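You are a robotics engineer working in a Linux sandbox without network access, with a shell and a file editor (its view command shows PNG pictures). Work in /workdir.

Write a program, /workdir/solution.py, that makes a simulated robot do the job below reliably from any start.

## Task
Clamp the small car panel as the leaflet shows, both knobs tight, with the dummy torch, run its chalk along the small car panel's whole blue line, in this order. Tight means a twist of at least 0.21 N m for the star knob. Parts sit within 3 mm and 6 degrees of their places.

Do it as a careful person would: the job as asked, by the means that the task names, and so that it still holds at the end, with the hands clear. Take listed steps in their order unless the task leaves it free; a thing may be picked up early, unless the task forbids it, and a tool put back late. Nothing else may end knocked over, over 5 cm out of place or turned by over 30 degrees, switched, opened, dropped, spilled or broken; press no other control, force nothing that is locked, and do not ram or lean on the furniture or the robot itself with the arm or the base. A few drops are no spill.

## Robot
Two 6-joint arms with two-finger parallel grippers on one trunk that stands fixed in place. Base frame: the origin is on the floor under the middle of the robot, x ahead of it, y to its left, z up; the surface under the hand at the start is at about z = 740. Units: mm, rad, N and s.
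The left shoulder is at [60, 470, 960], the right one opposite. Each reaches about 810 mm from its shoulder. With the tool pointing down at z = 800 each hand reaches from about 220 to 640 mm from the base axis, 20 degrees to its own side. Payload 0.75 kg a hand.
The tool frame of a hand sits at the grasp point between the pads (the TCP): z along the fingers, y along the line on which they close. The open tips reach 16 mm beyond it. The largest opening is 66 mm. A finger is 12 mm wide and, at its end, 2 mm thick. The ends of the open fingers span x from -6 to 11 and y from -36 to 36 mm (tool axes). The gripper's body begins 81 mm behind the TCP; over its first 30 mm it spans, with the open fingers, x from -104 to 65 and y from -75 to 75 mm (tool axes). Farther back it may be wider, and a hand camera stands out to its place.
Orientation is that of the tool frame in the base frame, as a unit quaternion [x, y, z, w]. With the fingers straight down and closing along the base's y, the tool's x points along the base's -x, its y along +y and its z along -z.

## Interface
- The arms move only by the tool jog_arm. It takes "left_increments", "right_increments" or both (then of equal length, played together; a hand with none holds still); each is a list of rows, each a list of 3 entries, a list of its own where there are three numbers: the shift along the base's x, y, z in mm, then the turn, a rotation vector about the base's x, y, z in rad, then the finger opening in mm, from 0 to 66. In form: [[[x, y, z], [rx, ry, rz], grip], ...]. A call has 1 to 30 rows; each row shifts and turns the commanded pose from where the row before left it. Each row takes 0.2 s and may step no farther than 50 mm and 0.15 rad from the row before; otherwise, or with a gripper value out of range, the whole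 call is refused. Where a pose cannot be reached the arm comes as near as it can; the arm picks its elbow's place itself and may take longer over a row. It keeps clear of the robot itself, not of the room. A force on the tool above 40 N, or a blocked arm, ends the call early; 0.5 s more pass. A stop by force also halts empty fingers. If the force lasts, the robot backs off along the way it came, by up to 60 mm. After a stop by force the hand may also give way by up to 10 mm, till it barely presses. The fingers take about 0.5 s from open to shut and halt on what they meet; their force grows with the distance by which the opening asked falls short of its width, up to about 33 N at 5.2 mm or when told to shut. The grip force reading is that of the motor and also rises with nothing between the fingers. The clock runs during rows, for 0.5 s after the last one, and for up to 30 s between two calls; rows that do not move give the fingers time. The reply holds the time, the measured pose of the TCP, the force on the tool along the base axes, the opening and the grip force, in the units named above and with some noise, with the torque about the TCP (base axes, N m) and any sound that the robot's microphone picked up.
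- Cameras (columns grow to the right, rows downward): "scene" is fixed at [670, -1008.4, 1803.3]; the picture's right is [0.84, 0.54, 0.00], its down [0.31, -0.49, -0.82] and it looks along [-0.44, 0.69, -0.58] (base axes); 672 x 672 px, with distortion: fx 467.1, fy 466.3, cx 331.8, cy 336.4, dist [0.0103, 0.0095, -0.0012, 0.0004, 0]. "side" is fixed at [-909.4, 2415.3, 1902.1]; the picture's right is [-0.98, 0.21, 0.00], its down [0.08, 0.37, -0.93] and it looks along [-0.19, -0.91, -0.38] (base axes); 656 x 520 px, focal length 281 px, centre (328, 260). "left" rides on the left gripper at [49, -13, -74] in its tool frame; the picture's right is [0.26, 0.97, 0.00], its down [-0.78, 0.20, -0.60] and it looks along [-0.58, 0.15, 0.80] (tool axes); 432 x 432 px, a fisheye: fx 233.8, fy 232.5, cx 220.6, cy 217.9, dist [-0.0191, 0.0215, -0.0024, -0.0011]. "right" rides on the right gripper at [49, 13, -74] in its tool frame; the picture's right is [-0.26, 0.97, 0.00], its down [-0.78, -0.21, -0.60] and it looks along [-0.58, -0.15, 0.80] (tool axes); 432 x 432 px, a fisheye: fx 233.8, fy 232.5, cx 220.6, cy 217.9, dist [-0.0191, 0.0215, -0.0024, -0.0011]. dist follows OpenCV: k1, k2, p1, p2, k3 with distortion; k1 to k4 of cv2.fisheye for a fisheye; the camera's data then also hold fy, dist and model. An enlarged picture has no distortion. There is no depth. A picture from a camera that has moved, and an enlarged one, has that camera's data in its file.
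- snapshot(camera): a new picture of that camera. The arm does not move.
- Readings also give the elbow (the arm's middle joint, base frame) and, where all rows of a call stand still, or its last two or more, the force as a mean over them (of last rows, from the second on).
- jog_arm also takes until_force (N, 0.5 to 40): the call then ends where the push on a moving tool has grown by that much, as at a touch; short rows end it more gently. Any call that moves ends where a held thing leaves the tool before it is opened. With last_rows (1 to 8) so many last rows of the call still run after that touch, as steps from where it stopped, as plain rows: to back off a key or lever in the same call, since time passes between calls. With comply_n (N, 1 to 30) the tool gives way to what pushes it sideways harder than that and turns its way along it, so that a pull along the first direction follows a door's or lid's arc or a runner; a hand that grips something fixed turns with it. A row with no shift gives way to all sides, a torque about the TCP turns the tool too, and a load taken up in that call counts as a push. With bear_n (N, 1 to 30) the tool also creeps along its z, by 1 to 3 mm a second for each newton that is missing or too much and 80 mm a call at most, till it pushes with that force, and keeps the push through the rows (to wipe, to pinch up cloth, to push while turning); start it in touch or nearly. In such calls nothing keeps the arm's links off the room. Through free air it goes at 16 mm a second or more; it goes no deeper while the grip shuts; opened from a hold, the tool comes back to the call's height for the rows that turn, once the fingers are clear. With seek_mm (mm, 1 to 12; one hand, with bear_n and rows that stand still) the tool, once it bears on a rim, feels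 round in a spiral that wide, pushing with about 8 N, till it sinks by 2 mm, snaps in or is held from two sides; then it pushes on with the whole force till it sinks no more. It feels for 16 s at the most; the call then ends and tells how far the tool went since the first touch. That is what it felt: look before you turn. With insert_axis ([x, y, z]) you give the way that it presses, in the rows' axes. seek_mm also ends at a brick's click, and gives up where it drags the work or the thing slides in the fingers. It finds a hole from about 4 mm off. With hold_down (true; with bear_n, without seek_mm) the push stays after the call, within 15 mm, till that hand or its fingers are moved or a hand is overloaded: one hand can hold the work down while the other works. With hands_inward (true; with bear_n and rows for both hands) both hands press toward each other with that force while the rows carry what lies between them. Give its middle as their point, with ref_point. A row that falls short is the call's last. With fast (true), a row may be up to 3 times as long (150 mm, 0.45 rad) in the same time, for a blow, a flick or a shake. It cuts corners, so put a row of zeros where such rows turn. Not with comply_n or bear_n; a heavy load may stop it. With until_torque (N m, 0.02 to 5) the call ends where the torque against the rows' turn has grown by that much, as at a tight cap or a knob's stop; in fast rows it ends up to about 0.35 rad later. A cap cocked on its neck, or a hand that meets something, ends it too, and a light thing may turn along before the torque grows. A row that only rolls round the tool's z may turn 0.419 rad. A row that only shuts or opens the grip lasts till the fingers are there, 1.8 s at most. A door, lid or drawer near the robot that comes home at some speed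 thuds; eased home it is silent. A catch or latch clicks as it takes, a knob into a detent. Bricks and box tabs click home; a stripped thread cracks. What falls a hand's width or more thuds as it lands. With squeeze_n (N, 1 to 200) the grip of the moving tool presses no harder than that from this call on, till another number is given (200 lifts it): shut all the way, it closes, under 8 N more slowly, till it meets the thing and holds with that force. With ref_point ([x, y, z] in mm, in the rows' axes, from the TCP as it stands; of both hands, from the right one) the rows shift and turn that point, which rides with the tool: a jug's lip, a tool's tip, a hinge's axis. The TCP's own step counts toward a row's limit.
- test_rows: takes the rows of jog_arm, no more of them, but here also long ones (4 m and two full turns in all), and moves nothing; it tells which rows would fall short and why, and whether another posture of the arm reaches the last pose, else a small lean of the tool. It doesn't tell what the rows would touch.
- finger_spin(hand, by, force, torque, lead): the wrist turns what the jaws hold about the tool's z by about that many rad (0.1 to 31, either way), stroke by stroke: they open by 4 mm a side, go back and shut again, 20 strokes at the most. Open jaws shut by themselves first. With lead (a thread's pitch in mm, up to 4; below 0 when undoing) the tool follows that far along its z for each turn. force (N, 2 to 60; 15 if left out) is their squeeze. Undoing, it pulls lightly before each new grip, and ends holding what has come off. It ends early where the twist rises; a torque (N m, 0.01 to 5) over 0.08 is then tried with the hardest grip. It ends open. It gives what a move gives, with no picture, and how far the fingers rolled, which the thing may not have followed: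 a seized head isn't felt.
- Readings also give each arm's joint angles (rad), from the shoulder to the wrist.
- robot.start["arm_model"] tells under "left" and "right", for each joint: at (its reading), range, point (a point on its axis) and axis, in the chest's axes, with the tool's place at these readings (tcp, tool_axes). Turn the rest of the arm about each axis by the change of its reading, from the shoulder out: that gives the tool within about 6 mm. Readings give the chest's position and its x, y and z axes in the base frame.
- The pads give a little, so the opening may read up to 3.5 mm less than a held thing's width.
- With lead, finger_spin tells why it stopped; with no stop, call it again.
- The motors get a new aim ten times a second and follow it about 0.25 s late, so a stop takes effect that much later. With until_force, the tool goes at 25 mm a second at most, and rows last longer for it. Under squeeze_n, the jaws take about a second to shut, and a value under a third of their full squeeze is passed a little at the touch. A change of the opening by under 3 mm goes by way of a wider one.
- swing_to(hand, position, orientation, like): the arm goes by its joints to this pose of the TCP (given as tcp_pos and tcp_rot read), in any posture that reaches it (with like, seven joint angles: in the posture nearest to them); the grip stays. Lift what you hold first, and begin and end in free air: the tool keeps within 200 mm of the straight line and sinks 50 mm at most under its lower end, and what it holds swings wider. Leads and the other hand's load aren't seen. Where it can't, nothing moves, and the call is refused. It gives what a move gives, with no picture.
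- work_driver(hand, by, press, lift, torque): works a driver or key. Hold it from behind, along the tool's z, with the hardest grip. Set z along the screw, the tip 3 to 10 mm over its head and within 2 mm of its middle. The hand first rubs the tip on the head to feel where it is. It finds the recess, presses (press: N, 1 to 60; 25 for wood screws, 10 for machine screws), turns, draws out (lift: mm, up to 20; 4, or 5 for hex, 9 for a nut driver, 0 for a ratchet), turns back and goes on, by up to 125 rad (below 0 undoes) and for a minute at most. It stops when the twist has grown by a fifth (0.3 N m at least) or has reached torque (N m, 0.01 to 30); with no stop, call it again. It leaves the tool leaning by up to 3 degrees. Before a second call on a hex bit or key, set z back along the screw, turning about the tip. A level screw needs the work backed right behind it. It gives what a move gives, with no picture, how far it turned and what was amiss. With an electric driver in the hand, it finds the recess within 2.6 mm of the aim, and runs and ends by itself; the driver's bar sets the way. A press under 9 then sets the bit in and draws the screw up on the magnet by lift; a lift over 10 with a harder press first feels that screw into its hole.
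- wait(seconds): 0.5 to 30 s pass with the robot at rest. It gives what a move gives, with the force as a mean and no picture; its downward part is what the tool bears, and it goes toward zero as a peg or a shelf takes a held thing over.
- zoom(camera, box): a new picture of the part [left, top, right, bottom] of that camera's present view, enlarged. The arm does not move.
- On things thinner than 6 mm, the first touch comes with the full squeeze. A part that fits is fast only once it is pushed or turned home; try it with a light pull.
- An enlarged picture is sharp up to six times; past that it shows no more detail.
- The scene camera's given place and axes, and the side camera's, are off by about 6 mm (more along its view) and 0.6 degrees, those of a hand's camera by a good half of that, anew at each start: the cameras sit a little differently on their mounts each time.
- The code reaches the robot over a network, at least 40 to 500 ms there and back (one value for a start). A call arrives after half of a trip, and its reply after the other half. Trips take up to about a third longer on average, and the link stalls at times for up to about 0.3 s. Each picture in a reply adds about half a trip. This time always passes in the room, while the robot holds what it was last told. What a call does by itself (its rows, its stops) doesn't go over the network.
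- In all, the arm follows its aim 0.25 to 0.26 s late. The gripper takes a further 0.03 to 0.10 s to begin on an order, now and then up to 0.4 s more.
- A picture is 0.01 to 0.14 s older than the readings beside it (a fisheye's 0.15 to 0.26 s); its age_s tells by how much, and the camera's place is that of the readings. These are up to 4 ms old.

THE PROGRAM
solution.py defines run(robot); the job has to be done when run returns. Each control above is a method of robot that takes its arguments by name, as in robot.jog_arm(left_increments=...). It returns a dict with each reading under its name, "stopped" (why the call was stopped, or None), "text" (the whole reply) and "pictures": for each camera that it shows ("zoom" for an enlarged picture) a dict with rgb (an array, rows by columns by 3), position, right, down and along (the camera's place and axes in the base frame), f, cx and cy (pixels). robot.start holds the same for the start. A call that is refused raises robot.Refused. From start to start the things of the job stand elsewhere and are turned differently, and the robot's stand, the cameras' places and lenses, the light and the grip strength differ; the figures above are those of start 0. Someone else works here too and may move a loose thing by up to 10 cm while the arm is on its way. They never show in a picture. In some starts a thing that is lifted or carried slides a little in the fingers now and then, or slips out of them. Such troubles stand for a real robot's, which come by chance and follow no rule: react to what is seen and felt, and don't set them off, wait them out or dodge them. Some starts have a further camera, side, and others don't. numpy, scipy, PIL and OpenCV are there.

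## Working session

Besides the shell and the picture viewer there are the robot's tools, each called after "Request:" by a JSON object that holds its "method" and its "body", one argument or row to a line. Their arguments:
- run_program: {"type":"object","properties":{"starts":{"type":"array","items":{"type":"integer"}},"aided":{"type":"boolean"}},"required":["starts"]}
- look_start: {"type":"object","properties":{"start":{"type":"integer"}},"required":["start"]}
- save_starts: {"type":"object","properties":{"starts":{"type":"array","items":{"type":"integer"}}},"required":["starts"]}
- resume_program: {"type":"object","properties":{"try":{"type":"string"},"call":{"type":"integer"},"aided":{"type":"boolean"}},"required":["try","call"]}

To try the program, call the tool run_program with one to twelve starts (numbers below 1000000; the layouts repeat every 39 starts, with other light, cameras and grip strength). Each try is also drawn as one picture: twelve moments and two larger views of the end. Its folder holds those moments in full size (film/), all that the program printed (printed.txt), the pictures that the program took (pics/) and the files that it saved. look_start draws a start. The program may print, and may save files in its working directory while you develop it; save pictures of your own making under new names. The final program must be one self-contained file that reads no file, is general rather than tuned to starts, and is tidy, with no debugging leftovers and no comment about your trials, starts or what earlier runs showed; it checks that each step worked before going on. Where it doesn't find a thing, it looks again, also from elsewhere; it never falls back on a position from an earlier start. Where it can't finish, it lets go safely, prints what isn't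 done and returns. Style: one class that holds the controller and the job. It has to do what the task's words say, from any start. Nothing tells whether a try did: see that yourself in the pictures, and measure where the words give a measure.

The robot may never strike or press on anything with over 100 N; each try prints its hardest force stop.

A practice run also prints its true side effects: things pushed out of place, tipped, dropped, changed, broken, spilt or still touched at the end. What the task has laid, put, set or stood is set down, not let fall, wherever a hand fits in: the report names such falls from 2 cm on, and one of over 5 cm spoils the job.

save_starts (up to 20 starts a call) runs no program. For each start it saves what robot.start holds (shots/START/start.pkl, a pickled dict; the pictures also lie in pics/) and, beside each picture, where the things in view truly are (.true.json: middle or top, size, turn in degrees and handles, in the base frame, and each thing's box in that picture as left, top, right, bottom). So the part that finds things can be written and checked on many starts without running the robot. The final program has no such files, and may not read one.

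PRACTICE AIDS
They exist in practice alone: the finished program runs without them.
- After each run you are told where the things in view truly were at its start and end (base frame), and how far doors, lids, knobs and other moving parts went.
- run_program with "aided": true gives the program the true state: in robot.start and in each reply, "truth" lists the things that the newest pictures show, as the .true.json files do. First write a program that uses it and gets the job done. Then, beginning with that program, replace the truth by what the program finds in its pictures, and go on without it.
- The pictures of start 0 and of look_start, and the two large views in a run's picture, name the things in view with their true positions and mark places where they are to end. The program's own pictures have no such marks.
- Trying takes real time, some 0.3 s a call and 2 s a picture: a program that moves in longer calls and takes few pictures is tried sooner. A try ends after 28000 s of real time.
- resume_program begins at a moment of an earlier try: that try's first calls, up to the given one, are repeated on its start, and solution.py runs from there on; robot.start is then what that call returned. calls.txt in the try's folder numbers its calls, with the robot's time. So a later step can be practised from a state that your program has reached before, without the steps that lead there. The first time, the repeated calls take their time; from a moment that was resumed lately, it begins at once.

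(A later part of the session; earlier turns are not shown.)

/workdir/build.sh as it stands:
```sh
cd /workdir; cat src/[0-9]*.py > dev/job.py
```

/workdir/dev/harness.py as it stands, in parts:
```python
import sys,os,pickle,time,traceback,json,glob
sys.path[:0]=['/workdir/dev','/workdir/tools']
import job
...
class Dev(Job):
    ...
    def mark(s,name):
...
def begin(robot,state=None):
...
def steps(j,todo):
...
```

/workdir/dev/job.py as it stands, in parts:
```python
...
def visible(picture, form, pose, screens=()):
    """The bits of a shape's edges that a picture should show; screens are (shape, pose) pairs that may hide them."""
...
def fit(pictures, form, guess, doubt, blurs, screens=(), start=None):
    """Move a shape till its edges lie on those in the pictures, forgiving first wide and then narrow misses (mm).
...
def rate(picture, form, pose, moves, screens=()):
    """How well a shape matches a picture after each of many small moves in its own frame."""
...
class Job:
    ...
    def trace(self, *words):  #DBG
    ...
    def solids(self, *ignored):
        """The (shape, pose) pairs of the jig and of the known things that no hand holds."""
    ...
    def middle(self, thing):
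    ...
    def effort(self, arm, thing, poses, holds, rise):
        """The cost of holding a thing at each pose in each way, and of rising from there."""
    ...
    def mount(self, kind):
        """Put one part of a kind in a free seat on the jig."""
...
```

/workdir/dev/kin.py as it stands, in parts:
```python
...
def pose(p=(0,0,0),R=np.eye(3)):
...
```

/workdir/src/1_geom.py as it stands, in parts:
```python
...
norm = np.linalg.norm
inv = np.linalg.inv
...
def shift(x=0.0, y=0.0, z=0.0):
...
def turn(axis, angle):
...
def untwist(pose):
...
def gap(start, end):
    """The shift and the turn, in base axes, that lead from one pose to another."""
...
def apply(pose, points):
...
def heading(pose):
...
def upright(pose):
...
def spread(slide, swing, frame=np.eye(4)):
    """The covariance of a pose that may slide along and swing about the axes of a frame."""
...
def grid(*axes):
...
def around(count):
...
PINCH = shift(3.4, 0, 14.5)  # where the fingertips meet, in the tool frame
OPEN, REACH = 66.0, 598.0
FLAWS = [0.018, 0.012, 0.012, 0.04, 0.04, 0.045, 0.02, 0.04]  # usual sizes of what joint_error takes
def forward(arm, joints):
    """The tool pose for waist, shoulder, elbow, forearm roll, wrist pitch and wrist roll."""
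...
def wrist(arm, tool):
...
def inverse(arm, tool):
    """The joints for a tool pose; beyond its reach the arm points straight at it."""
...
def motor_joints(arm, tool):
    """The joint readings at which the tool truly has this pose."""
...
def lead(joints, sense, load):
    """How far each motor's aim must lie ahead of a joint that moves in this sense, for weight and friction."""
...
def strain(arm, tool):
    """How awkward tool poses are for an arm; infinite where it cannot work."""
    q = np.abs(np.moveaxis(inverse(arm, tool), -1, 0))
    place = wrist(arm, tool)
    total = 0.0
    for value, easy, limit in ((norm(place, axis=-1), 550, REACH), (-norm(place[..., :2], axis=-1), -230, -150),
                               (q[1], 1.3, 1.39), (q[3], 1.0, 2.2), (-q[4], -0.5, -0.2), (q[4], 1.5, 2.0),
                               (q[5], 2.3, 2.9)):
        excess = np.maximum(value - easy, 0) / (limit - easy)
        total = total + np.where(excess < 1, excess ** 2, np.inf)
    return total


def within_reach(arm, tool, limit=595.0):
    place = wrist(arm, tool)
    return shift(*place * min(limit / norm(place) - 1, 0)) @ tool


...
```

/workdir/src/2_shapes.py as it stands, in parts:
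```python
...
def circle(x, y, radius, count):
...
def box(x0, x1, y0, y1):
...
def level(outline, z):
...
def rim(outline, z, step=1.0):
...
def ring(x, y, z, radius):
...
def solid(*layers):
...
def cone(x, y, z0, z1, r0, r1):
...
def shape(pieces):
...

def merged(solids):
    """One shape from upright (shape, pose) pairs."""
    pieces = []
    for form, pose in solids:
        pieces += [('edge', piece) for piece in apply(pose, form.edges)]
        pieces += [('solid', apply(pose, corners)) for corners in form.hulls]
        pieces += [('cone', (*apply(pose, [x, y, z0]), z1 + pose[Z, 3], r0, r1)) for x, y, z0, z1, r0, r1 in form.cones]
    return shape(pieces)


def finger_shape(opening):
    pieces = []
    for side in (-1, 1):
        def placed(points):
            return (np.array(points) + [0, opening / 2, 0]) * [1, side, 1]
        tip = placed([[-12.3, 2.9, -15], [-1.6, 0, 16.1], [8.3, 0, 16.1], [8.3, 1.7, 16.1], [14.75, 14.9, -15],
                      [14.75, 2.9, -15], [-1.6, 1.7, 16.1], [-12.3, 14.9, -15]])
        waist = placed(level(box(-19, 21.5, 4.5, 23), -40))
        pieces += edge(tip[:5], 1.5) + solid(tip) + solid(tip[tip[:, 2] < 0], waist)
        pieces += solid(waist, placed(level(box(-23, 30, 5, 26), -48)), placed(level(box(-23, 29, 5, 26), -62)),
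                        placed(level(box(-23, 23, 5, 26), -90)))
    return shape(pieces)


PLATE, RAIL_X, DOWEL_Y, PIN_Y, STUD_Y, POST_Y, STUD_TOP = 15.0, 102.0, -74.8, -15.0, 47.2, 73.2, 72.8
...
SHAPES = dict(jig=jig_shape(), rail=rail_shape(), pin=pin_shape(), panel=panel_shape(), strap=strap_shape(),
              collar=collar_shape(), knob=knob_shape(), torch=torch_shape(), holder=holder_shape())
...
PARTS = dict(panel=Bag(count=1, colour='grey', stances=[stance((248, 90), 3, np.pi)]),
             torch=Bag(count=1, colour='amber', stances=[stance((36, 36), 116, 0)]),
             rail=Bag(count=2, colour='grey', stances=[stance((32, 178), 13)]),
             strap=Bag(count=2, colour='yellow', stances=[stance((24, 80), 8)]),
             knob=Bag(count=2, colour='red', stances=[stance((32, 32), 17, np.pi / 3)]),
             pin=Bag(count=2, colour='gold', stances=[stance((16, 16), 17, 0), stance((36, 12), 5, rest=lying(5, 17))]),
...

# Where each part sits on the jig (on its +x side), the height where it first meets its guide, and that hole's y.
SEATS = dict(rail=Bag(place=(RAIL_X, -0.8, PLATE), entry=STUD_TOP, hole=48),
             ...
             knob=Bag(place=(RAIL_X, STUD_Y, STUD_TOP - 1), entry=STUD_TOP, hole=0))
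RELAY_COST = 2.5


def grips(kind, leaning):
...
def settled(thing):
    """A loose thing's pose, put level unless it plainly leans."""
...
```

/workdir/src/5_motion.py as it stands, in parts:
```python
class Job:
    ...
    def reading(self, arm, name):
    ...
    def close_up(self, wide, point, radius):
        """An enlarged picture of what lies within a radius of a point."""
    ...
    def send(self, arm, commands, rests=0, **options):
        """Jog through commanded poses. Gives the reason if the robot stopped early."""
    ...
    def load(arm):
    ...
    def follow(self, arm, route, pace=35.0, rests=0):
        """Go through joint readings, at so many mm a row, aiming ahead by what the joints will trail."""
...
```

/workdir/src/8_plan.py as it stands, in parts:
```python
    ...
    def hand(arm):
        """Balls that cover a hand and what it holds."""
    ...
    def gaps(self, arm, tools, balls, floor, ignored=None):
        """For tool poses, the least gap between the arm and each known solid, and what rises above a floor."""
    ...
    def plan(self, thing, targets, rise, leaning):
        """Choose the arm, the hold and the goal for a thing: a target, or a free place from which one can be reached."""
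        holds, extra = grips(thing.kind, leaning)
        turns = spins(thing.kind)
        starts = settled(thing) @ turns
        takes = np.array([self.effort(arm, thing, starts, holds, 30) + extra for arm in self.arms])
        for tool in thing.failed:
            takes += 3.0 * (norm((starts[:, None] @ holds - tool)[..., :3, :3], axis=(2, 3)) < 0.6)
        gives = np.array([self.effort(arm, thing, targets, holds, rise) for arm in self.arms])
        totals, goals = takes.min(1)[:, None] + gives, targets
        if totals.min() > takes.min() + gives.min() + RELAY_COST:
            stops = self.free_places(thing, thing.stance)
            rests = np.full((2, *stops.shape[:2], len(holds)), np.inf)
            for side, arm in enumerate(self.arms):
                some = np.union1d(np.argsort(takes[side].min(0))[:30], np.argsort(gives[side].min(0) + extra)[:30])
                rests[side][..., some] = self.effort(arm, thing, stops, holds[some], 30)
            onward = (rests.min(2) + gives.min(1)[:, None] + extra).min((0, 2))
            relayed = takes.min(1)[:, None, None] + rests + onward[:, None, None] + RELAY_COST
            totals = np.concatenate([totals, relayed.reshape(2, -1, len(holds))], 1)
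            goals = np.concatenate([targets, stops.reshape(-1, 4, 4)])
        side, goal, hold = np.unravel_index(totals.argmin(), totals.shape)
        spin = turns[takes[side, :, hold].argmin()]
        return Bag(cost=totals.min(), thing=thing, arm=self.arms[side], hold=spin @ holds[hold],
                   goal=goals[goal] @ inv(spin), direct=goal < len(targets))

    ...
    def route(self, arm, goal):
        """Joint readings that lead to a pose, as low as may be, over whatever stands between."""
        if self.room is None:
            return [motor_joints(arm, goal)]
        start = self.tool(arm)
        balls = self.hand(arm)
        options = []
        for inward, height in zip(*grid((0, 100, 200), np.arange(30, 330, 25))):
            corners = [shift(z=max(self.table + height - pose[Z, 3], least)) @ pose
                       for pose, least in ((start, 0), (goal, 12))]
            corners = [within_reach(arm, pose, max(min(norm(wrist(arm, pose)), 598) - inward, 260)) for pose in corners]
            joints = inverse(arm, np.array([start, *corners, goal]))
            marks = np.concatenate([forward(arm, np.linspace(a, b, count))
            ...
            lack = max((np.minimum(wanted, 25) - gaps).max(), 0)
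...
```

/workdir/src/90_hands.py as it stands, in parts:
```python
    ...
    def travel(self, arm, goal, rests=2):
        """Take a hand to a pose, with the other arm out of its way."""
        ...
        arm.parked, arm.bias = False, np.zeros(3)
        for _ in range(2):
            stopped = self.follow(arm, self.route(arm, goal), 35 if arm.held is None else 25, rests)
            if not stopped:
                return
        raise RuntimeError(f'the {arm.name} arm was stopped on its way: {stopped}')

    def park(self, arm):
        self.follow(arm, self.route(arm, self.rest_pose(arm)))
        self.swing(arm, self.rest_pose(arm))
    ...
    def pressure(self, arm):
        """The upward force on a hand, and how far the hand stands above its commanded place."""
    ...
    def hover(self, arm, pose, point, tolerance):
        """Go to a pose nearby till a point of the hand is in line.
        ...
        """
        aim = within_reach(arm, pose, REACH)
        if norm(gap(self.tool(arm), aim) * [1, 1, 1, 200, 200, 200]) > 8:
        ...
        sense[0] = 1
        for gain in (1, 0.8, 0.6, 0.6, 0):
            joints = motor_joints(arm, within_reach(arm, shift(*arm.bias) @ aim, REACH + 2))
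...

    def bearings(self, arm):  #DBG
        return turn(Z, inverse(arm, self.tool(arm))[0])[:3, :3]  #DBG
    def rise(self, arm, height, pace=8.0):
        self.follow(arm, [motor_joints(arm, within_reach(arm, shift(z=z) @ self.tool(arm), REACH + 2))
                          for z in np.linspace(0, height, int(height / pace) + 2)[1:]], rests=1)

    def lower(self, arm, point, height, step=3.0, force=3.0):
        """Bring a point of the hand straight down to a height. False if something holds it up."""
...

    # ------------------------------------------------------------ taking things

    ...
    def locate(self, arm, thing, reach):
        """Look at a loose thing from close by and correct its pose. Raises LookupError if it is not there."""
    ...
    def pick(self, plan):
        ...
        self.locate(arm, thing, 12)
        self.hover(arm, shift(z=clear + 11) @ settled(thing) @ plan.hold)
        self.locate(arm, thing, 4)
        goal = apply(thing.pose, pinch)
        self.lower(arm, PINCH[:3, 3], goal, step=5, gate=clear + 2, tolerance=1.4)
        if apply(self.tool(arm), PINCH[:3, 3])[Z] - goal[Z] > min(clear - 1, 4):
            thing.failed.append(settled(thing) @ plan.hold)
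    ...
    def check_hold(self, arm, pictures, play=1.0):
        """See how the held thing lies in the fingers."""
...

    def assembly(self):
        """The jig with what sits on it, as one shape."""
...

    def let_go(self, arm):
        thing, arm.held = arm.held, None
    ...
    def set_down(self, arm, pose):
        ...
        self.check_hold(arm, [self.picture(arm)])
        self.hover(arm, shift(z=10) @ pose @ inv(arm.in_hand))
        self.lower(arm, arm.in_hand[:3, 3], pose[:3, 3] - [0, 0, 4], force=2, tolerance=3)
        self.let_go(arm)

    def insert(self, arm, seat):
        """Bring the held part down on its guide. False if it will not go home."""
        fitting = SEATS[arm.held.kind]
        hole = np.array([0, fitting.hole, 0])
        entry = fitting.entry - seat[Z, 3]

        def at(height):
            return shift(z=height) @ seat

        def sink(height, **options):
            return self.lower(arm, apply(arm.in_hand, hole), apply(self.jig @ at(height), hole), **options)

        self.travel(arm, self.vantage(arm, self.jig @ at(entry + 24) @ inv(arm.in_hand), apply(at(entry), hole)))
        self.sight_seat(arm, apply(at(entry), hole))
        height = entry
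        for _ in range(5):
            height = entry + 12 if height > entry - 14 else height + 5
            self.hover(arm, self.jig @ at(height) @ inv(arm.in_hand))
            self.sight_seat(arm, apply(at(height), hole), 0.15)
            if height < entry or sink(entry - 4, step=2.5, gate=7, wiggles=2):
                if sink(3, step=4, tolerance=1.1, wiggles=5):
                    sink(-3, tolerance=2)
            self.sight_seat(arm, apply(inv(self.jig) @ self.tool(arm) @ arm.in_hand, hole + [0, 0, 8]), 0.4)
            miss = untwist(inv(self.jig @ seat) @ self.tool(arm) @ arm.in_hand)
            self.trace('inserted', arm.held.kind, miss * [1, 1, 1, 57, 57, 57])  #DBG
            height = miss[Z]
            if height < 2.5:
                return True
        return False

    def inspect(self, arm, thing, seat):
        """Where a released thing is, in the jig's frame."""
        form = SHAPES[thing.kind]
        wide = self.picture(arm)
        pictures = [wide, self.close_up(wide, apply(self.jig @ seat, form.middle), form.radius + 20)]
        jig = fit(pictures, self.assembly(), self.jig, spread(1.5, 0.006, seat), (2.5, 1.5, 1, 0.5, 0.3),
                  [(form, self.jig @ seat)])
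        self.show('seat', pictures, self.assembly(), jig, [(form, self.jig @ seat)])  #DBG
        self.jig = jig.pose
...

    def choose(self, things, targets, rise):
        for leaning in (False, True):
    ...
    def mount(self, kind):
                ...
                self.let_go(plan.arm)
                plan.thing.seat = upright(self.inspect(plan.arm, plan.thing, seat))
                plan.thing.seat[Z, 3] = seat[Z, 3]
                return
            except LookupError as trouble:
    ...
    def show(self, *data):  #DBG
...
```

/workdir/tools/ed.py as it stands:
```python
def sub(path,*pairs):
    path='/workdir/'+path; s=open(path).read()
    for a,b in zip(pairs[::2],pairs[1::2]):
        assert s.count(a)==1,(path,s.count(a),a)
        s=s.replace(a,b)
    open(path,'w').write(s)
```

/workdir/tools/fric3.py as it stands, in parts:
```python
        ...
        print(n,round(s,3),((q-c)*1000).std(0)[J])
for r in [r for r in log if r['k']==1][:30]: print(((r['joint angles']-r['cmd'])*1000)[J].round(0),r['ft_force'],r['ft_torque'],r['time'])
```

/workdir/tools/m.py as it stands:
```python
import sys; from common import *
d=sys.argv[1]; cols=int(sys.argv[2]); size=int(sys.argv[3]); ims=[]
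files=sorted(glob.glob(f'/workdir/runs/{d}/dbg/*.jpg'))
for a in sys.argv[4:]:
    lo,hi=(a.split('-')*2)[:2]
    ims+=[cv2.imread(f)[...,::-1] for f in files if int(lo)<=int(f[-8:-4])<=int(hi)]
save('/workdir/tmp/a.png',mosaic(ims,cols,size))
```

```bash
cd /workdir && cat > tmp/e.py <<'E'
import sys; sys.path.insert(0,'tools'); from ed import sub
def cut(path,a,b,new):
    s=open(path).read(); i=s.index(a); k=s.index(b,i) if b else len(s); open(path,'w').write(s[:i]+new+s[k:])
H='src/90_hands.py'
cut(H,'        for gain in (1, 0.8','    def bearings','''        for count in range(7):
            joints = motor_joints(arm, within_reach(arm, shift(*arm.bias) @ aim, REACH + 4))
            self.send(arm, [forward(arm, joints + lead(joints, share * sense, self.load(arm)))
                            for share in (-1.6, -1.6, -0.1, 0.75)])
            arm.sense = sense
            miss = apply(pose, point) - apply(self.tool(arm), point)
            self.trace('  hover', miss @ self.bearings(arm), arm.bias @ self.bearings(arm), gap(self.tool(arm), pose)[3:] * 57)  #DBG
            if norm(miss * [1, 1, 0.15]) < tolerance + 0.06 * count:
                return
            arm.bias = np.clip(arm.bias + miss * max(0.9 - 0.3 * count, 0.4), -9, 9)

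''')
sub(H,"aim = within_reach(arm, pose, REACH)","aim = within_reach(arm, pose, REACH + 3)","self.tool(arm), REACH + 2)","self.tool(arm), REACH + 6)")
cut(H,'    def lower(','    # ------------------------------------------------------------ taking things','''    def lower(self, arm, point, height, step=4.0, guided=0.0):
        """Bring a point of the hand straight down to a height, or till something holds it up.

        Over the last, guided, millimetres a wiggle is tried against friction.
        """
        axes = turn(Z, inverse(arm, self.tool(arm))[0])
        free, stuck = [self.pressure(arm)], np.inf
        start = apply(self.tool(arm), point)  #DBG
        for _ in range(40):
            rest = apply(self.tool(arm), point)[Z] - height
            force, lag = self.pressure(arm) - np.median(free, 0)
            self.trace('  lower', (np.r_[start[:2], height] - apply(self.tool(arm), point)) @ self.bearings(arm), np.r_[force, lag], self.reading(arm, 'ft_force') @ self.bearings(arm))  #DBG
            path = [[0, 0, -min(step, rest)]]
            if force > 3 and lag > 1.5 or lag > 7:
                if not 7 < rest < min(guided, stuck - 1.5):
                    return
                stuck, path = rest, apply(axes, WIGGLE)
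            elif force < 1.5 and lag < 2.5:
                free.append(self.pressure(arm))
            if rest < 0.7 or self.send(arm, shift(*np.transpose(path)) @ arm.command):
                return

''')
sub(H,"""        self.hover(arm, shift(z=clear + 11) @ settled(thing) @ plan.hold)
        self.locate(arm, thing, 4)
        goal = apply(thing.pose, pinch)
        self.lower(arm, PINCH[:3, 3], goal, step=5, gate=clear + 2, tolerance=1.4)
""","""        for _ in range(2):
            self.hover(arm, shift(z=clear + 9) @ settled(thing) @ plan.hold, PINCH[:3, 3], 1.1)
            self.locate(arm, thing, 4)
            goal = apply(thing.pose, pinch)
            if norm((goal - apply(self.tool(arm), PINCH[:3, 3]))[:2]) < 1.6:
                break
        self.lower(arm, PINCH[:3, 3], goal[Z], 5)
""","""        self.hover(arm, shift(z=10) @ pose @ inv(arm.in_hand))
        self.lower(arm, arm.in_hand[:3, 3], pose[:3, 3] - [0, 0, 4], force=2, tolerance=3)
""","""        self.hover(arm, shift(z=9) @ pose @ inv(arm.in_hand), arm.in_hand[:3, 3], 4)
        self.lower(arm, arm.in_hand[:3, 3], pose[Z, 3] - 4, 3)
""")
cut(H,'    def assembly(','    def let_go(','''    def guide_screens(self, arm, tool, mouth):
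        """What may hide the guide of the held part: that part, and the things that stand higher."""
        return [(SHAPES[arm.held.kind], tool @ arm.in_hand)] + [
            (form, pose) for form, pose in self.solids()[1:] if apply(pose, form.corners)[:, Z].max() > mouth[Z, 3] + 5]

    def vantage(self, arm, pose, mouth):
        """A pose near a given one from which the held part's guide shows best, and steeply."""
        guide, best = SEATS[arm.held.kind].guide, (0, pose)
        for radius, angle in zip(*grid((15, 30, 50), around(12))):
            tool = shift(radius * np.cos(angle), radius * np.sin(angle)) @ pose
            if np.isinf(strain(arm, tool)) or self.gaps(arm, tool[None], self.hand(arm), self.table).min() < 8:
                continue
            view = Bag(**{**vars(arm.sample), 'pose': tool @ arm.mount,
                          'screens': [(finger_shape(self.reading(arm, 'width')), tool)]})
            screens = self.guide_screens(arm, tool, mouth)
            shown = min(len(visible(view, guide, mouth @ shift(*miss), screens).points) for miss in circle(0, 0, 4, 3))
            ray = view.pose[:3, 3] - mouth[:3, 3]
            best = max(best, (shown * ray[Z] / norm(ray) / (150 + radius), tool), key=lambda option: option[0])
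        return best[1]

    def sight_guide(self, arm, mouth):
        """Where the held part's guide truly is, taking its height as known, and the line of sight per mm of height."""
        guide = SEATS[arm.held.kind].guide
        pictures = [self.picture(arm)]
        if guide.radius < 50:
            pictures.append(self.close_up(pictures[0], mouth[:3, 3], 32))
        self.check_hold(arm, pictures)
        screens = self.guide_screens(arm, self.tool(arm), mouth)
        moves = shift(*grid(*[np.linspace(-5, 5, 31)] * 2))
        guess = mouth @ moves[rate(pictures[-1], guide, mouth, moves, screens).argmax()]
        sight = fit(pictures[-1:], guide, guess, spread([1, 1, 0.003], 1e-4), (0.7, 0.5, 0.3), screens)
        self.show('seat', pictures, guide, sight, screens)  #DBG
        self.trace('guide', round(sight.score, 2), int(sight.found), untwist(inv(mouth) @ sight.pose)[:3])  #DBG
        ray = pictures[0].pose[:3, 3] - mouth[:3, 3]
        return sight.pose if sight.score > 0.45 else mouth, ray / ray[Z]

''')
cut(H,'    def insert(','    def choose(','''    def insert(self, arm, seat):
        """Bring the held part down on its guide. False if it will not go home."""
        fitting = SEATS[arm.held.kind]
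        hole = np.array([0, fitting.hole, 0])
        entry = fitting.entry - seat[Z, 3]
        mouth = shift(*apply(seat, hole)[:2], fitting.entry)
        self.travel(arm, self.vantage(arm, self.jig @ shift(z=entry + 20) @ seat @ inv(arm.in_hand), self.jig @ mouth))
        seen, ray = self.sight_guide(arm, self.jig @ mouth)
        home = seen @ inv(mouth) @ seat
        offsets, height = [(0, 0)] * 3 + list(circle(0, 0, 1.6, 6)[[0, 2, 4, 1, 3, 5]]), entry + 6
        for _ in range(12):
            point = apply(arm.in_hand, hole)
            self.hover(arm, shift(*offsets[0], height) @ home @ inv(arm.in_hand), point, 0.7 if height > entry else 1.5)
            self.lower(arm, point, home[Z, 3] - 4, guided=entry - 1)
            self.check_hold(arm, [self.picture(arm)])
            miss = inv(home) @ self.tool(arm) @ arm.in_hand
            height = apply(miss, hole)[Z]
            self.trace('inserted', arm.held.kind, apply(miss, hole) - hole, untwist(miss)[3:] * 57, 'entry', round(entry, 1))  #DBG
            if max(height, miss[Z, 3]) < 3.5:
                return True
            if height > entry - 4:
                home, height = shift(*ray * np.clip(height - entry, -2.5, 2.5)) @ home, entry + 2
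                offsets = offsets[1:] + offsets[:1]
            height += 3
        return False

    def inspect(self, arm, thing):
        """Whether a part that has just been let go lies flat where it was left."""
        form, picture = SHAPES[thing.kind], self.picture(arm)
        pictures = [picture, self.close_up(picture, self.middle(thing), form.radius + 12)][:1 + (form.radius < 50)]
        screens = [(form, pose) for form, pose in self.screens(picture, self.middle(thing), thing)]
        doubt = spread(1.5, [0.03, 0.03, 0.03 if PARTS[thing.kind].stances[0].period else 0.001])
        sight = fit(pictures, form, upright(thing.pose), doubt, (3, 2, 1, 0.5, 0.3), screens)
        self.show('part', pictures, form, sight, screens)  #DBG
        self.trace('inspect', thing.kind, round(sight.score, 2), gap(self.jig @ thing.seat, sight.pose) * [1, 1, 1, 57, 57, 57])  #DBG
        return sight.score > 0.45

''')
sub(H,"""                plan.thing.seat = upright(self.inspect(plan.arm, plan.thing, seat))
                plan.thing.seat[Z, 3] = seat[Z, 3]
""","""                plan.thing.seat = seat
                self.inspect(plan.arm, plan.thing)
""","""        pictures = [picture, self.close_up(picture, self.middle(thing), form.radius + 12)][:1 + (form.radius < 50)]
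        screens = [(form, pose) for form, pose in self.screens(picture, self.middle(thing), thing)]
""","""        pictures = [picture]
        screens = self.screens(picture, self.middle(thing), thing)
""")
S='src/2_shapes.py'
cut(S,'def merged(','def finger_shape','')
cut(S,'# Where each part sits on the jig','RELAY_COST','''# What guides a part into its seat, each with its origin in the middle of its top.
STUD = shape(cone(0, 0, -12, -0.9, 3.95, 3.95) + ring(0, 0, -0.9, 3.95) + ring(0, 0, 0, 3.05))
SOCKET = shape(ring(0, 0, 0, 5.6) + solid(level(box(-9, 9, -9, 9), -1), level(box(-9, 9, -9, 9), 0)))
PINS = shape([piece for x in (-RAIL_X, RAIL_X) for piece in cone(x, 0, -16, -8, 5, 5) + cone(x, 0, -8, 0, 5, 2)
              + ring(x, 0, 0, 2) + ring(x, 0, -16, 5.3) + rim(box(x - 15, x + 15, -74.8, 73.7), -16, 6)])

# Where each part sits on the jig (on its +x side), its guide, the height of that, and the y of the hole that takes it.
SEATS = dict(rail=Bag(place=(RAIL_X, -0.8, PLATE), guide=STUD, entry=STUD_TOP, hole=48),
             pin=Bag(place=(RAIL_X, PIN_Y, PLATE), guide=SOCKET, entry=35, hole=0),
             panel=Bag(place=(0, PIN_Y, 35), guide=PINS, entry=51, hole=0),
             strap=Bag(place=(RAIL_X, 45.6, 37), guide=STUD, entry=STUD_TOP, hole=1.6),
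             collar=Bag(place=(RAIL_X, STUD_Y, 49), guide=STUD, entry=STUD_TOP, hole=0),
             knob=Bag(place=(RAIL_X, STUD_Y, STUD_TOP - 1), guide=STUD, entry=STUD_TOP, hole=0))
''')
sub('src/1_geom.py',"66.0, 598.0","66.0, 593.0","""    total = 0.0
""","""    total = 2 * np.maximum((norm(place, axis=-1) - 565) / (REACH - 565), 0) ** 2
""","550, REACH)","540, REACH)","limit=595.0","limit=REACH")
sub('src/8_plan.py',"norm(wrist(arm, pose)), 598)","norm(wrist(arm, pose)), REACH + 3)")
E
python3 tmp/e.py && cat >> tools/ed.py <<'E'
def cut(path,a,b,new):
    path='/workdir/'+path
    s=open(path).read(); i=s.index(a); k=s.index(b,i) if b else len(s); open(path,'w').write(s[:i]+new+s[k:])
E
sh build.sh && cat tools/t4.py && time python3 tools/t4.py $(seq 0 19) | cut -c1-260
```

```text
from off import *
def world(s):
    class R: start=load_start(s)
    j=Job(R); tr=truth(s); j.trace=lambda *w:0
    get=lambda n:[t for t in tr if t['name']==n]
    j.jig=true_pose(get('trim jig')[0])
    for t in tr:
        if t['name'] in KIND: j.things.append(Bag(kind=KIND[t['name']],pose=true_pose(t),seat=None,stance=0,failed=[]))
        if t['name']=='dummy torch': j.things.append(Bag(kind='holder',pose=true_pose(t),seat=None))
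    fp=lambda ts: j.footprints([(Bag(corners=level(box(-t['size'][0]/2,t['size'][0]/2,-t['size'][1]/2,t['size'][1]/2),0)),true_pose(t)) for t in ts],0)
    j.trays=fp(get('blue clamp tray')+get('blue panel tray')); j.bare=~fp(get('jig leaflet'))
    j.bench=MAP_X>min(t.pose[0,3] for t in j.things)-35
    j.ground=740+5.0*j.trays+PLATE*j.footprints(j.solids()[:1],0); j.map_heights()
    return j
def tilt_of(h): return np.degrees(-np.arcsin(h[2,0]))
if __name__=='__main__':
  for s in map(int,sys.argv[1:]):
    j=world(s); t0=time.time(); out=[]
    for kind,seat in SEATS.items():
        sides=[1,-1][:PARTS[kind].count]
        while sides:
            loose=[t for t in j.things if t.kind==kind and t.seat is None]
            if not loose: out.append(kind+'?'); break
            T=np.array([j.jig@shift(*np.multiply(seat.place,[sd,1,1])) for sd in sides])
            T=(T[:,None]@spins(kind)).reshape(-1,4,4)
            for leaning in (0,1):
                p=min((j.plan(t,T,seat.entry-seat.place[2]+12,leaning) for t in loose),key=lambda p:p.cost)
                if p.cost<8: break
            if not np.isfinite(p.cost): out.append(kind.upper()+'!!'); loose[0].seat=shift(*np.multiply(seat.place,[sides.pop(),1,1])); continue
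            out.append('%s:%s%.0f/%.0f%s'%(kind[:2],p.arm.name[0].upper(),tilt_of(p.hold),p.cost,('~%.2f'%p.hold[2,1] if abs(p.hold[2,1])>.01 else '')+('' if p.direct else '>')))
            if p.direct:
                p.thing.seat=inv(j.jig)@p.goal; sides.remove(1 if p.thing.seat[0,3]>-50 else -1)
            else: p.thing.pose=p.goal
    print(s,'%.0fs'%(time.time()-t0),*out,flush=True)
0 4s ra:L14/0 ra:L-21/3> ra:R21/0 pi:L7/1 pi:L21/4> pi:R0/1 pa:L42/0 st:R28/0 st:L28/0 co:R28/0 co:R21/3> co:L28/0 kn:R21/0 kn:R28/3> kn:L28/0
1 3s ra:L7/0 ra:L7/3> ra:L48/1 pi:L28/3 pi:L48/5 pa:L21/0 st:L42/2 st:R42/2 co:L21/0 co:R35/2 kn:R42/0 kn:R35/3> kn:L21/0
2 5s ra:L14/0 ra:L7/3> ra:R35/0 pi:L7/1 pi:R35/3 pa:L35/0 st:R42/1 st:R21/3> st:L28/0 co:R28/1 co:R21/3> co:L28/0 kn:L28/0 kn:R35/0
3 8s ra:L14/0 ra:L0/4> ra:R28/0 pi:L0/1 pi:L21/4> pi:R14/2 pa:L35/0 st:R28/1 st:R7/3> st:L28/0 co:R28/1 co:R21/3> co:L28/0 kn:L21/0 kn:R28/0
4 4s ra:L14/0 ra:L7/3> ra:R28/0 pi:L0/1 pi:R14/2 pa:L28/0 st:R42/0 st:R7/3> st:L21/0 co:L21/0 co:R28/1 kn:R35/0 kn:R48/4> kn:L21/0
5 4s ra:L35/1 ra:L-28/7> ra:R28/0 pi:R7/1 pin? pa:L48/1 st:R21/0 st:R14/4> st:L42/1 co:R21/0 co:R14/4> co:L35/1 kn:R21/0 kn:R21/3> kn:L35/0
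6 4s ra:L14/0 ra:L35/1 pi:L0/1 pi:R14/2 pa:L21/0 st:R35/1 st:R21/3> st:L21/0 co:L21/0 collar? kn:R28/0 kn:R21/3> kn:L21/0
7 5s ra:L7/0 ra:L7/3> ra:R28/0 pi:L0/1 pin? pa:L28/0 st:R-28/2 st:R7/3> st:L21/0 co:L21/0 co:R28/1 kn:R39/9~0.30 knob?
8 7s ra:L-21/1 ra:L14/5> ra:R55/2 pi:L28/3 pi:L21/8> pi:R55/5 pa:L41/6~0.20 st:R48/2 st:R21/3> st:L21/0 co:L21/0 co:R42/2 kn:R42/0 knob?
9 3s ra:L14/0 ra:L-21/4> ra:R42/0 pi:L0/1 pi:L35/3 pa:L35/0 st:R42/1 st:R42/5> st:L28/0 co:R28/1 co:R21/3> co:L28/0 kn:L28/0 kn:R35/0
10 7s ra:L7/0 ra:L14/3> ra:R35/0 pi:L0/1 pi:L21/3 pa:L21/0 st:R14/1 st:R0/3> st:L0/0 co:R21/0 co:L28/0 kn:R35/0 kn:R48/6~0.15
11 3s ra:L0/0 ra:L-28/3 pi:L0/1 pi:R28/3 pa:L35/0 st:L21/0 st:R-21/1 co:R28/0 co:R21/3> co:L21/0 kn:L21/0 kn:R21/0
12 4s ra:L14/0 ra:L-21/4> ra:R42/1 pi:L0/1 pi:L42/4 pa:L35/0 st:L21/0 st:R14/3> st:R42/0 co:R28/1 co:R21/3> co:L21/0 kn:R35/0 kn:L48/1
13 2s ra:L14/0 ra:L7/3> ra:R42/0 pi:L7/1 pi:R35/3 pa:L42/0 st:R42/2 STRAP!! co:L28/0 co:R35/1 kn:R42/0 kn:R21/3> kn:L28/0
14 4s ra:L14/0 ra:L7/3> ra:R28/1 pi:L0/1 pi:R21/2 pa:L35/0 st:R42/1 st:R14/3> st:L28/0 co:R35/1 co:R35/5> co:L28/0 kn:L21/0 kn:R48/1
15 4s ra:L35/0 ra:L21/3> ra:R21/0 pi:R0/1 pi:L21/2 pa:L48/2 st:R14/0 st:R14/4> st:L42/1 co:R21/0 co:L35/2 kn:R21/0 kn:R28/3> kn:L42/0
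16 3s ra:L14/0 ra:L7/3> ra:R21/0 pi:L7/1 pi:R7/1 pa:L42/0 st:R28/0 st:R14/3> st:L28/0 co:L28/0 co:R28/0 kn:R28/0 kn:L42/0
17 5s ra:L14/0 ra:L34/4~0.15 pi:L0/1 pi:L42/4 pa:L21/0 st:L14/0 st:R21/6> st:L42/3 co:R42/2 co:R28/4> co:L35/1 kn:L35/0 kn:R42/1
18 4s ra:L28/1 ra:L7/4> ra:L48/1 pi:R0/1 pi:R55/6 PANEL!! st:R-14/1 st:R0/3> st:L48/1 co:R28/0 co:R21/4> co:L35/1 kn:R21/0 kn:R28/3> kn:L42/0
19 7s ra:L14/0 ra:L-21/4> ra:R35/0 pi:L0/1 pi:L35/4 pa:L28/0 st:R21/3> st:L21/0 st:R28/5> st:R35/0 co:L28/0 co:R28/0 kn:L21/0 kn:R28/0
real	1m31.735s
user	2m17.192s
sys	0m2.341s
```

```bash
cd /workdir && cat > src/92_knob.py <<'E'
    # ------------------------------------------------------------ the knobs

    def plan_stroke(self, knob):
        """The arm and the holds, 15 degrees apart and clockwise, that turn a knob farthest with least effort."""
        poses = np.array([shift(*knob.pose[:2, 3], self.jig[Z, 3] + z) for z in (STUD_TOP, COLLAR_TOP)])
        options = []
        for arm, tilt in ((arm, tilt) for arm in self.arms for tilt in np.arange(-0.6, 0.95, 0.1)):
            holds = turn(Z, -around(24)) @ shift(z=KNOB_GRIP) @ turn(Y, np.pi - tilt) @ inv(PINCH)
            costs = self.effort(arm, knob, poses, holds, 10).max(0)
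            for first, count in zip(*grid(range(24), (2, 4, 8, 12, 16))):
                arc = np.arange(first, first + count + 1) % 24
                options.append((costs[arc].max() + 24 / count, arm, holds[arc]))
        cost, arm, holds = min(options, key=lambda option: option[0])
        if np.isinf(cost):
            raise RuntimeError('no hand can turn a knob')
        self.trace('stroke plan', arm.name, round(cost, 1), 15 * (len(holds) - 1), 'tilt', round(np.degrees(-np.arcsin(holds[0][2, 0]))))  #DBG
        return arm, holds

E
python3 - <<'E'
import sys; sys.path.insert(0,'tools'); from ed import *
sub('src/2_shapes.py',"RELAY_COST = 2.5\n","RELAY_COST = 2.5\nCOLLAR_TOP, KNOB_GRIP = 57.0, 15.0\n")
sub('tools/t4.py',"            else: p.thing.pose=p.goal\n","""                if kind=='knob':
                    p.thing.pose=p.goal; j.trace=lambda *w:out.append(str(w[1:]).replace('np.float64',''))
                    try: j.plan_stroke(p.thing)
                    except RuntimeError: out.append('STROKE!!')
            else: p.thing.pose=p.goal
""")
E
sh build.sh; python3 tools/t4.py $(seq 0 19) | sed 's/ [0-9]*s.* co[^ ]* / /'
```

```text
0 kn:R21/0 ('right', (3.4), 120, 'tilt', 34) kn:R28/3> kn:L28/0 ('left', (5.2), 120, 'tilt', 40)
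1 kn:R42/0 ('left', (6.4), 60, 'tilt', 40) kn:R35/3> kn:L21/0 ('left', (1.7), 240, 'tilt', 0)
2 kn:L28/0 ('left', (3.7), 120, 'tilt', 40) kn:R35/0 ('right', (6.3), 60, 'tilt', 40)
3 kn:L21/0 ('left', (3.4), 120, 'tilt', 34) kn:R28/0 ('right', (6.2), 60, 'tilt', 34)
4 kn:R35/0 ('right', (6.2), 60, 'tilt', 34) kn:R48/4> kn:L21/0 ('left', (3.1), 120, 'tilt', 29)
5 kn:R21/0 ('right', (3.3), 120, 'tilt', 34) kn:R21/3> kn:L35/0 ('left', (6.5), 60, 'tilt', 40)
6 kn:R28/0 ('right', (5.4), 120, 'tilt', 40) kn:R21/3> kn:L21/0 ('left', (1.5), 240, 'tilt', 11)
7 kn:R39/9~0.30 ('right', (6.1), 60, 'tilt', 34) knob?
8 kn:R42/0 ('right', (6.7), 60, 'tilt', 40) knob?
9 kn:L28/0 ('left', (3.7), 120, 'tilt', 40) kn:R35/0 ('right', (6.2), 60, 'tilt', 34)
10 kn:R35/0 ('right', (3.2), 120, 'tilt', 29) kn:R48/6~0.15 ('left', (1.6), 240, 'tilt', 6)
11 kn:L21/0 ('left', (1.5), 240, 'tilt', 17) kn:R21/0 ('right', (3.7), 120, 'tilt', 34)
12 kn:R35/0 ('right', (6.3), 60, 'tilt', 40) kn:L48/1 ('left', (3.2), 120, 'tilt', 34)
13 kn:R42/0 ('right', (6.7), 60, 'tilt', 46) kn:R21/3> kn:L28/0 ('left', (3.7), 120, 'tilt', 40)
14 kn:L21/0 ('left', (3.5), 120, 'tilt', 34) kn:R48/1 ('right', (6.4), 60, 'tilt', 40)
15 kn:R21/0 ('right', (3.1), 120, 'tilt', 29) kn:R28/3> kn:L42/0 ('left', (6.7), 60, 'tilt', 40)
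16 kn:R28/0 ('right', (4.6), 120, 'tilt', 40) kn:L42/0 ('left', (4.1), 120, 'tilt', 40)
17 kn:L35/0 ('left', (6.1), 60, 'tilt', 34) kn:R42/1 ('left', (1.5), 240, 'tilt', 17)
18 kn:R21/0 ('left', (3.1), 120, 'tilt', 29) kn:R28/3> kn:L42/0 ('left', (6.7), 60, 'tilt', 46)
19 kn:L21/0 ('left', (3.1), 120, 'tilt', 29) kn:R28/0 ('right', (5.5), 120, 'tilt', 40)
```

```bash
cd /workdir && cat > solution.py <<'E'
import sys; sys.path.insert(0,'/workdir/dev')
from harness import *
def run(robot):
    j=begin(robot,'020_start11/mark_collar2.pkl')
    def test():
        arm=[a for a in j.arms if a.held is not None][0]; knob=arm.held
        def st(tag):
            p=inv(j.jig)@j.tool(arm)@arm.in_hand
            j.trace(tag,p[:3,3].round(2).tolist(),round(np.degrees(heading(p))),j.pressure(arm),j.reading(arm,'ft_force'),j.reading(arm,'ft_torque').tolist(),j.reading(arm,'width'),[t for t in j.robot.truth if 'knob' in t['name']][:1] if tag=='seen' else '')
        st('start'); print(j.readings['text'])
        c=(j.tool(arm)@arm.in_hand)[:3,3]; T=j.tool(arm)
        for k in range(1,7):
            j.follow(arm,[motor_joints(arm,shift(*c)@shift(z=-3)@turn(Z,-0.26*k)@shift(*-c)@T)]); st('turn'); print(j.readings['text'][:100].replace('\n',' '))
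        w=j.picture(arm); j.check_hold(arm,[w,j.close_up(w,c+[0,0,10],35)]); st('seen')
        j.mark('turned')
        for k in range(6): j.send(arm,[shift(z=3)@arm.command]); st('pull')
    steps(j,[('knob1',lambda:j.mount('knob')),('test',test)])
E
```

```text
(no output)
```

Request:
{"method": "resume_program", "body": {
  "try": "020_start11",
  "call": 540,
  "aided": true
}}

```text
start 11: the program ran to its end; ended at 901 s after 43 calls; force stops 0; side effects: tj knob1 is still touched; picture: runs/024_start11/film.png
truly, at the start (base frame, mm): trim jig middle [520.0, 89.0, 777.0], turned 89.0 degrees; jig rail middle [393.0, 486.0, 756.0], turned -94.0 degrees; locating pin middle [325.0, 101.0, 758.0], turned 115.0 degrees; jig rail middle [387.0, 411.0, 756.0], turned -94.0 degrees; locating pin middle [276.0, 135.0, 758.0], turned -119.0 degrees; small car panel middle [535.0, 404.0, 771.0], turned -94.0 degrees; jig strap middle [463.0, -343.0, 746.0], turned -69.0 degrees; jig strap middle [299.0, 14.0, 746.0], turned 77.0 degrees; thrust collar middle [435.0, -232.0, 749.0], turned 95.0 degrees; thrust collar middle [396.0, -177.0, 749.0], turned -176.0 degrees; star knob middle [372.0, 162.0, 751.0], turned 22.0 degrees; star knob middle [351.0, -55.0, 751.0], turned 134.0 degrees; dummy torch middle [504.0, -225.0, 810.0], turned -90.0 degrees; blue clamp tray middle [420.0, -185.0, 772.0], turned -90.0 degrees; blue panel tray middle [435.0, 412.0, 749.0], turned -94.0 degrees; black plug middle [493.0, -495.0, 749.0], turned -90.0 degrees
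truly, at the end (base frame, mm): trim jig middle [520.0, 89.0, 777.0], turned 89.0 degrees; jig rail middle [522.0, 191.0, 766.0], turned 89.0 degrees; locating pin middle [534.0, -14.0, 773.0], turned 131.0 degrees; jig rail middle [520.0, -14.0, 766.0], turned 89.0 degrees; locating pin middle [536.0, 190.0, 773.0], turned 88.0 degrees; small car panel middle [535.0, 88.0, 801.0], turned 90.0 degrees; jig strap middle [473.0, -13.0, 783.0], turned 89.0 degrees; jig strap middle [476.0, 191.0, 783.0], turned 89.0 degrees; thrust collar middle [471.0, -13.0, 793.0], turned 155.0 degrees; thrust collar middle [474.0, 191.0, 793.0], turned -176.0 degrees; star knob middle [372.0, 162.0, 751.0], turned 22.0 degrees; star knob middle [474.0, 192.0, 815.0], turned 31.0 degrees; dummy torch middle [504.0, -225.0, 810.0], turned -90.0 degrees; blue panel tray middle [435.0, 412.0, 749.0], turned -94.0 degrees; black hose middle [358.0, -545.0, 744.0]; jig leaflet middle [759.0, 23.0, 873.0], turned -89.0 degrees
MARK knob1 call 567
MARK turned call 576
MARK test call 583
```

```bash
cd /workdir; cat runs/024*/log.txt | cut -c1-260; python3 tools/m.py 024_start11 4 330 0-999
```

```text
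resume: time 839.4 saved 839.4
540 839 == plan knob left 0.0 tilt 21 0.0 [353.5 -54.1 740.1] [474.8 192.9 811.1] True
540 839 route 2.6 5 [474. 192. 870.] [354. -52. 870.] [354. -52. 818.]
543 844 locate knob 0.83 [ 0.2  0.8  0.7  0.9 -0.5  0.5]
545 849   hover [-1.4  0.5 -2.6] [0. 0. 0.] [ 0.2  0.4 -0. ]
546 851   hover [-0.4  1.5 -0.8] [-1.3  0.5 -2.3] [0.3 0.2 0.1]
547 852   hover [ 0.5 -0.3 -0.3] [-1.5  1.4 -2.8] [0.3 0.5 0. ]
549 852 locate knob 0.74 [-0.5 -0.2 -0.2 -0.6  0.6 -0.5]
549 852   lower [  0.    0.  -16.5] [0. 0.] [ 0.3 -0.3  2.4]
550 855   lower [  0.5  -0.4 -11. ] [ 0.  -0.5] [ 1.3 -0.5  2.4]
551 856   lower [ 0.6 -0.4 -5.6] [-0.5 -0.9] [ 0.1 -0.9  1.9]
552 857   lower [ 1.3 -0.7  0.2] [-0.8 -1.5] [-0.2  0.   1.6]
553 859 gripped 31.1 [-1.3 -1.9  0.4  0.3  0.2 -0.7]
555 861 held knob 0.78 [-0.2 -0.1 -0.9 -0.6 -0.1  0.3] w 31.1
555 861 route 3.1 6 [355. -48. 895.] [476. 182. 895.] [476. 182. 863.]
558 867 held knob 0.83 [ 0.2  0.5  0.3  0.6 -0.1 -0. ] w 31.1
558 867 guide 0.58 43 [-0.5 -0.8  0. ]
560 871   hover [-1.4 -0.8 -2.4] [0. 0. 0.] [0.  0.7 0.1]
561 873   hover [-0.6 -0.4 -0.9] [-1.3 -0.7 -2.1] [-0.   0.4  0. ]
562 875   hover [-0.1  0.  -0.4] [-1.7 -1.  -2.6] [-0.1  0.7 -0. ]
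562 875   lower [  0.    0.  -11.4] [0. 0.] [1.  0.2 0.8]
563 876   lower [ 0.9 -0.2 -6.6] [ 0.6 -0.7] [ 0.8 -0.6  1.4]
564 877   lower [ 1.2 -1.2 -2.6] [ 0.9 -0.7] [-0.1  0.4  1.7]
565 878   lower [ 0.8 -1.1  0.4] [ 0.3 -0.7] [1.2 0.2 1.4]
566 878 held knob 0.86 [-0.1 -0.4 -0.3 -0.4 -0.1  0.1] w 31.1
566 878 inserted knob [-0.3  0.8 -4.6] [-0.3 -0.4  0.3] entry 1.0
567 880 MARK knob1 real 65 cpu 2
567 880 start [102.6, 46.68, 66.64] -90 [ 1.1 -5.1] [ 0.8 -0.2  1.1] [0.04, 0.02, 0.04] 31.1 
time: 880.5
left_tcp_pos: [474.7, 195.2, 836.6]
left_tcp_rot: [0.792, 0.586, -0.131, 0.113]
left_ft_force: [0.8, -0.2, 1.1]
left_mean force: [0.55, -0.31, 1.32]
left_ft_torque: [0.04, 0.02, 0.04]
left_width: 31.1
left_grasp_force: 26.0
left_joint angles: [0.452, 0.599, 0.0, 1.496, 0.403, 1.007, -1.628]
left_elbow: [255.4, 374.1, 1173.0]
right_tcp_pos: [288.2, -470.1, 1026.5]
right_tcp_rot: [-0.002, 1.0, 0.001, -0.007]
right_ft_force: [1.3, -0.1, 0.8]
right_mean force: [0.13, 0.03, -0.12]
right_ft_torque: [-0.02, -0.01, 0.0]
right_width: 33.8
right_grasp_force: 0.0
right_joint angles: [-0.002, -0.417, 0.0, 2.096, 0.002, 1.478, -0.005]
right_elbow: [-4.9, -468.7, 1260.6]
chest position: [0.1, 0.1, 960.1]
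chest axes: [[1.0, 0.0, 0.0], [0.0, 1.0, 0.0], [0.0, 0.0, 1.0]]
568 882 turn [102.96, 45.81, 64.61] -104 [ 3.  -8.3] [-7.9  4.   3. ] [0.03, 0.03, 0.08] 31.1 
time: 882.1 left_tcp_pos: [476.5, 195.2, 834.5] left_tcp_rot: [0.859, 0.483, -0.142, 0.094] left_ft_
569 884 turn [102.59, 45.94, 64.58] -119 [ 2.1 -8.4] [-7.9  3.9  2.1] [0.08, 0.09, 0.08] 31.1 
time: 883.6 left_tcp_pos: [477.4, 194.4, 834.4] left_tcp_rot: [0.914, 0.367, -0.155, 0.074] left_ft_
570 885 turn [102.41, 46.02, 64.58] -134 [ 3.2 -8.4] [-8.5  3.5  3.2] [0.12, 0.09, 0.1] 31.1 
time: 885.1 left_tcp_pos: [478.2, 193.5, 834.4] left_tcp_rot: [0.953, 0.248, -0.165, 0.053] left_ft_
571 887 turn [102.51, 45.74, 64.36] -149 [ 1.2 -8.6] [-9.   5.   1.2] [-0.25, -0.03, 0.09] 31.1 
time: 886.8 left_tcp_pos: [479.0, 192.4, 834.3] left_tcp_rot: [0.978, 0.119, -0.169, 0.027] left_ft_
572 888 turn [102.11, 45.93, 64.41] -164 [ 0.7 -8.6] [-8.9  5.2  0.7] [0.05, 0.09, 0.12] 31.1 
time: 888.4 left_tcp_pos: [479.0, 191.0, 834.5] left_tcp_rot: [0.985, -0.006, -0.17, 0.005] left_ft_
573 890 turn [101.92, 45.89, 64.26] -179 [ 0.  -8.7] [-9.9  6.7  0. ] [-0.24, 0.0, 0.11] 31.1 
time: 889.9 left_tcp_pos: [479.2, 189.6, 834.5] left_tcp_rot: [0.976, -0.135, -0.172, -0.02] left_ft
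575 890 held knob 0.81 [ 0.6 -0.1  0.4  0.2 -0.8  0.3] w 31.1
575 890 seen [101.83, 45.24, 64.68] -178 [ 0.  -8.7] [-9.9  6.7  0. ] [-0.24, 0.0, 0.11] 31.1 [{'name': 'star knob', 'centre': [372.0, 162.0, 751.0], 'size': [33.0, 33.0, 23.0], 'yaw': 22.0, 'tilt': 0, 'foot_top_z': [740.0, 763.0]}]
576 893 MARK turned real 117 cpu 3
577 894 pull [101.96, 45.3, 64.78] -179 [  0.2 -11.6] [-4.   3.   0.2] [-0.25, 0.0, 0.06] 31.1 
578 895 pull [101.96, 45.4, 64.78] -179 [ -3.6 -14.6] [-6.9  4.3 -3.6] [-0.26, -0.04, 0.01] 31.1 
579 896 pull [101.95, 45.4, 64.88] -179 [ -6.1 -17.5] [-5.9  3.5 -6.1] [-0.27, -0.1, 0.05] 31.1 
580 897 pull [102.02, 45.5, 64.88] -179 [-10.5 -20.5] [ -6.3   4.2 -10.5] [-0.23, -0.19, 0.03] 31.1 
581 899 pull [102.0, 45.61, 64.99] -179 [-13.  -23.4] [ -9.2   4.3 -13. ] [-0.25, -0.17, 0.05] 31.1 
582 900 pull [102.06, 45.71, 65.09] -179 [-15.2 -26.3] [ -7.9   3.9 -15.2] [-0.22, -0.25, 0.03] 31.1 
583 901 MARK test real 149 cpu 3
```

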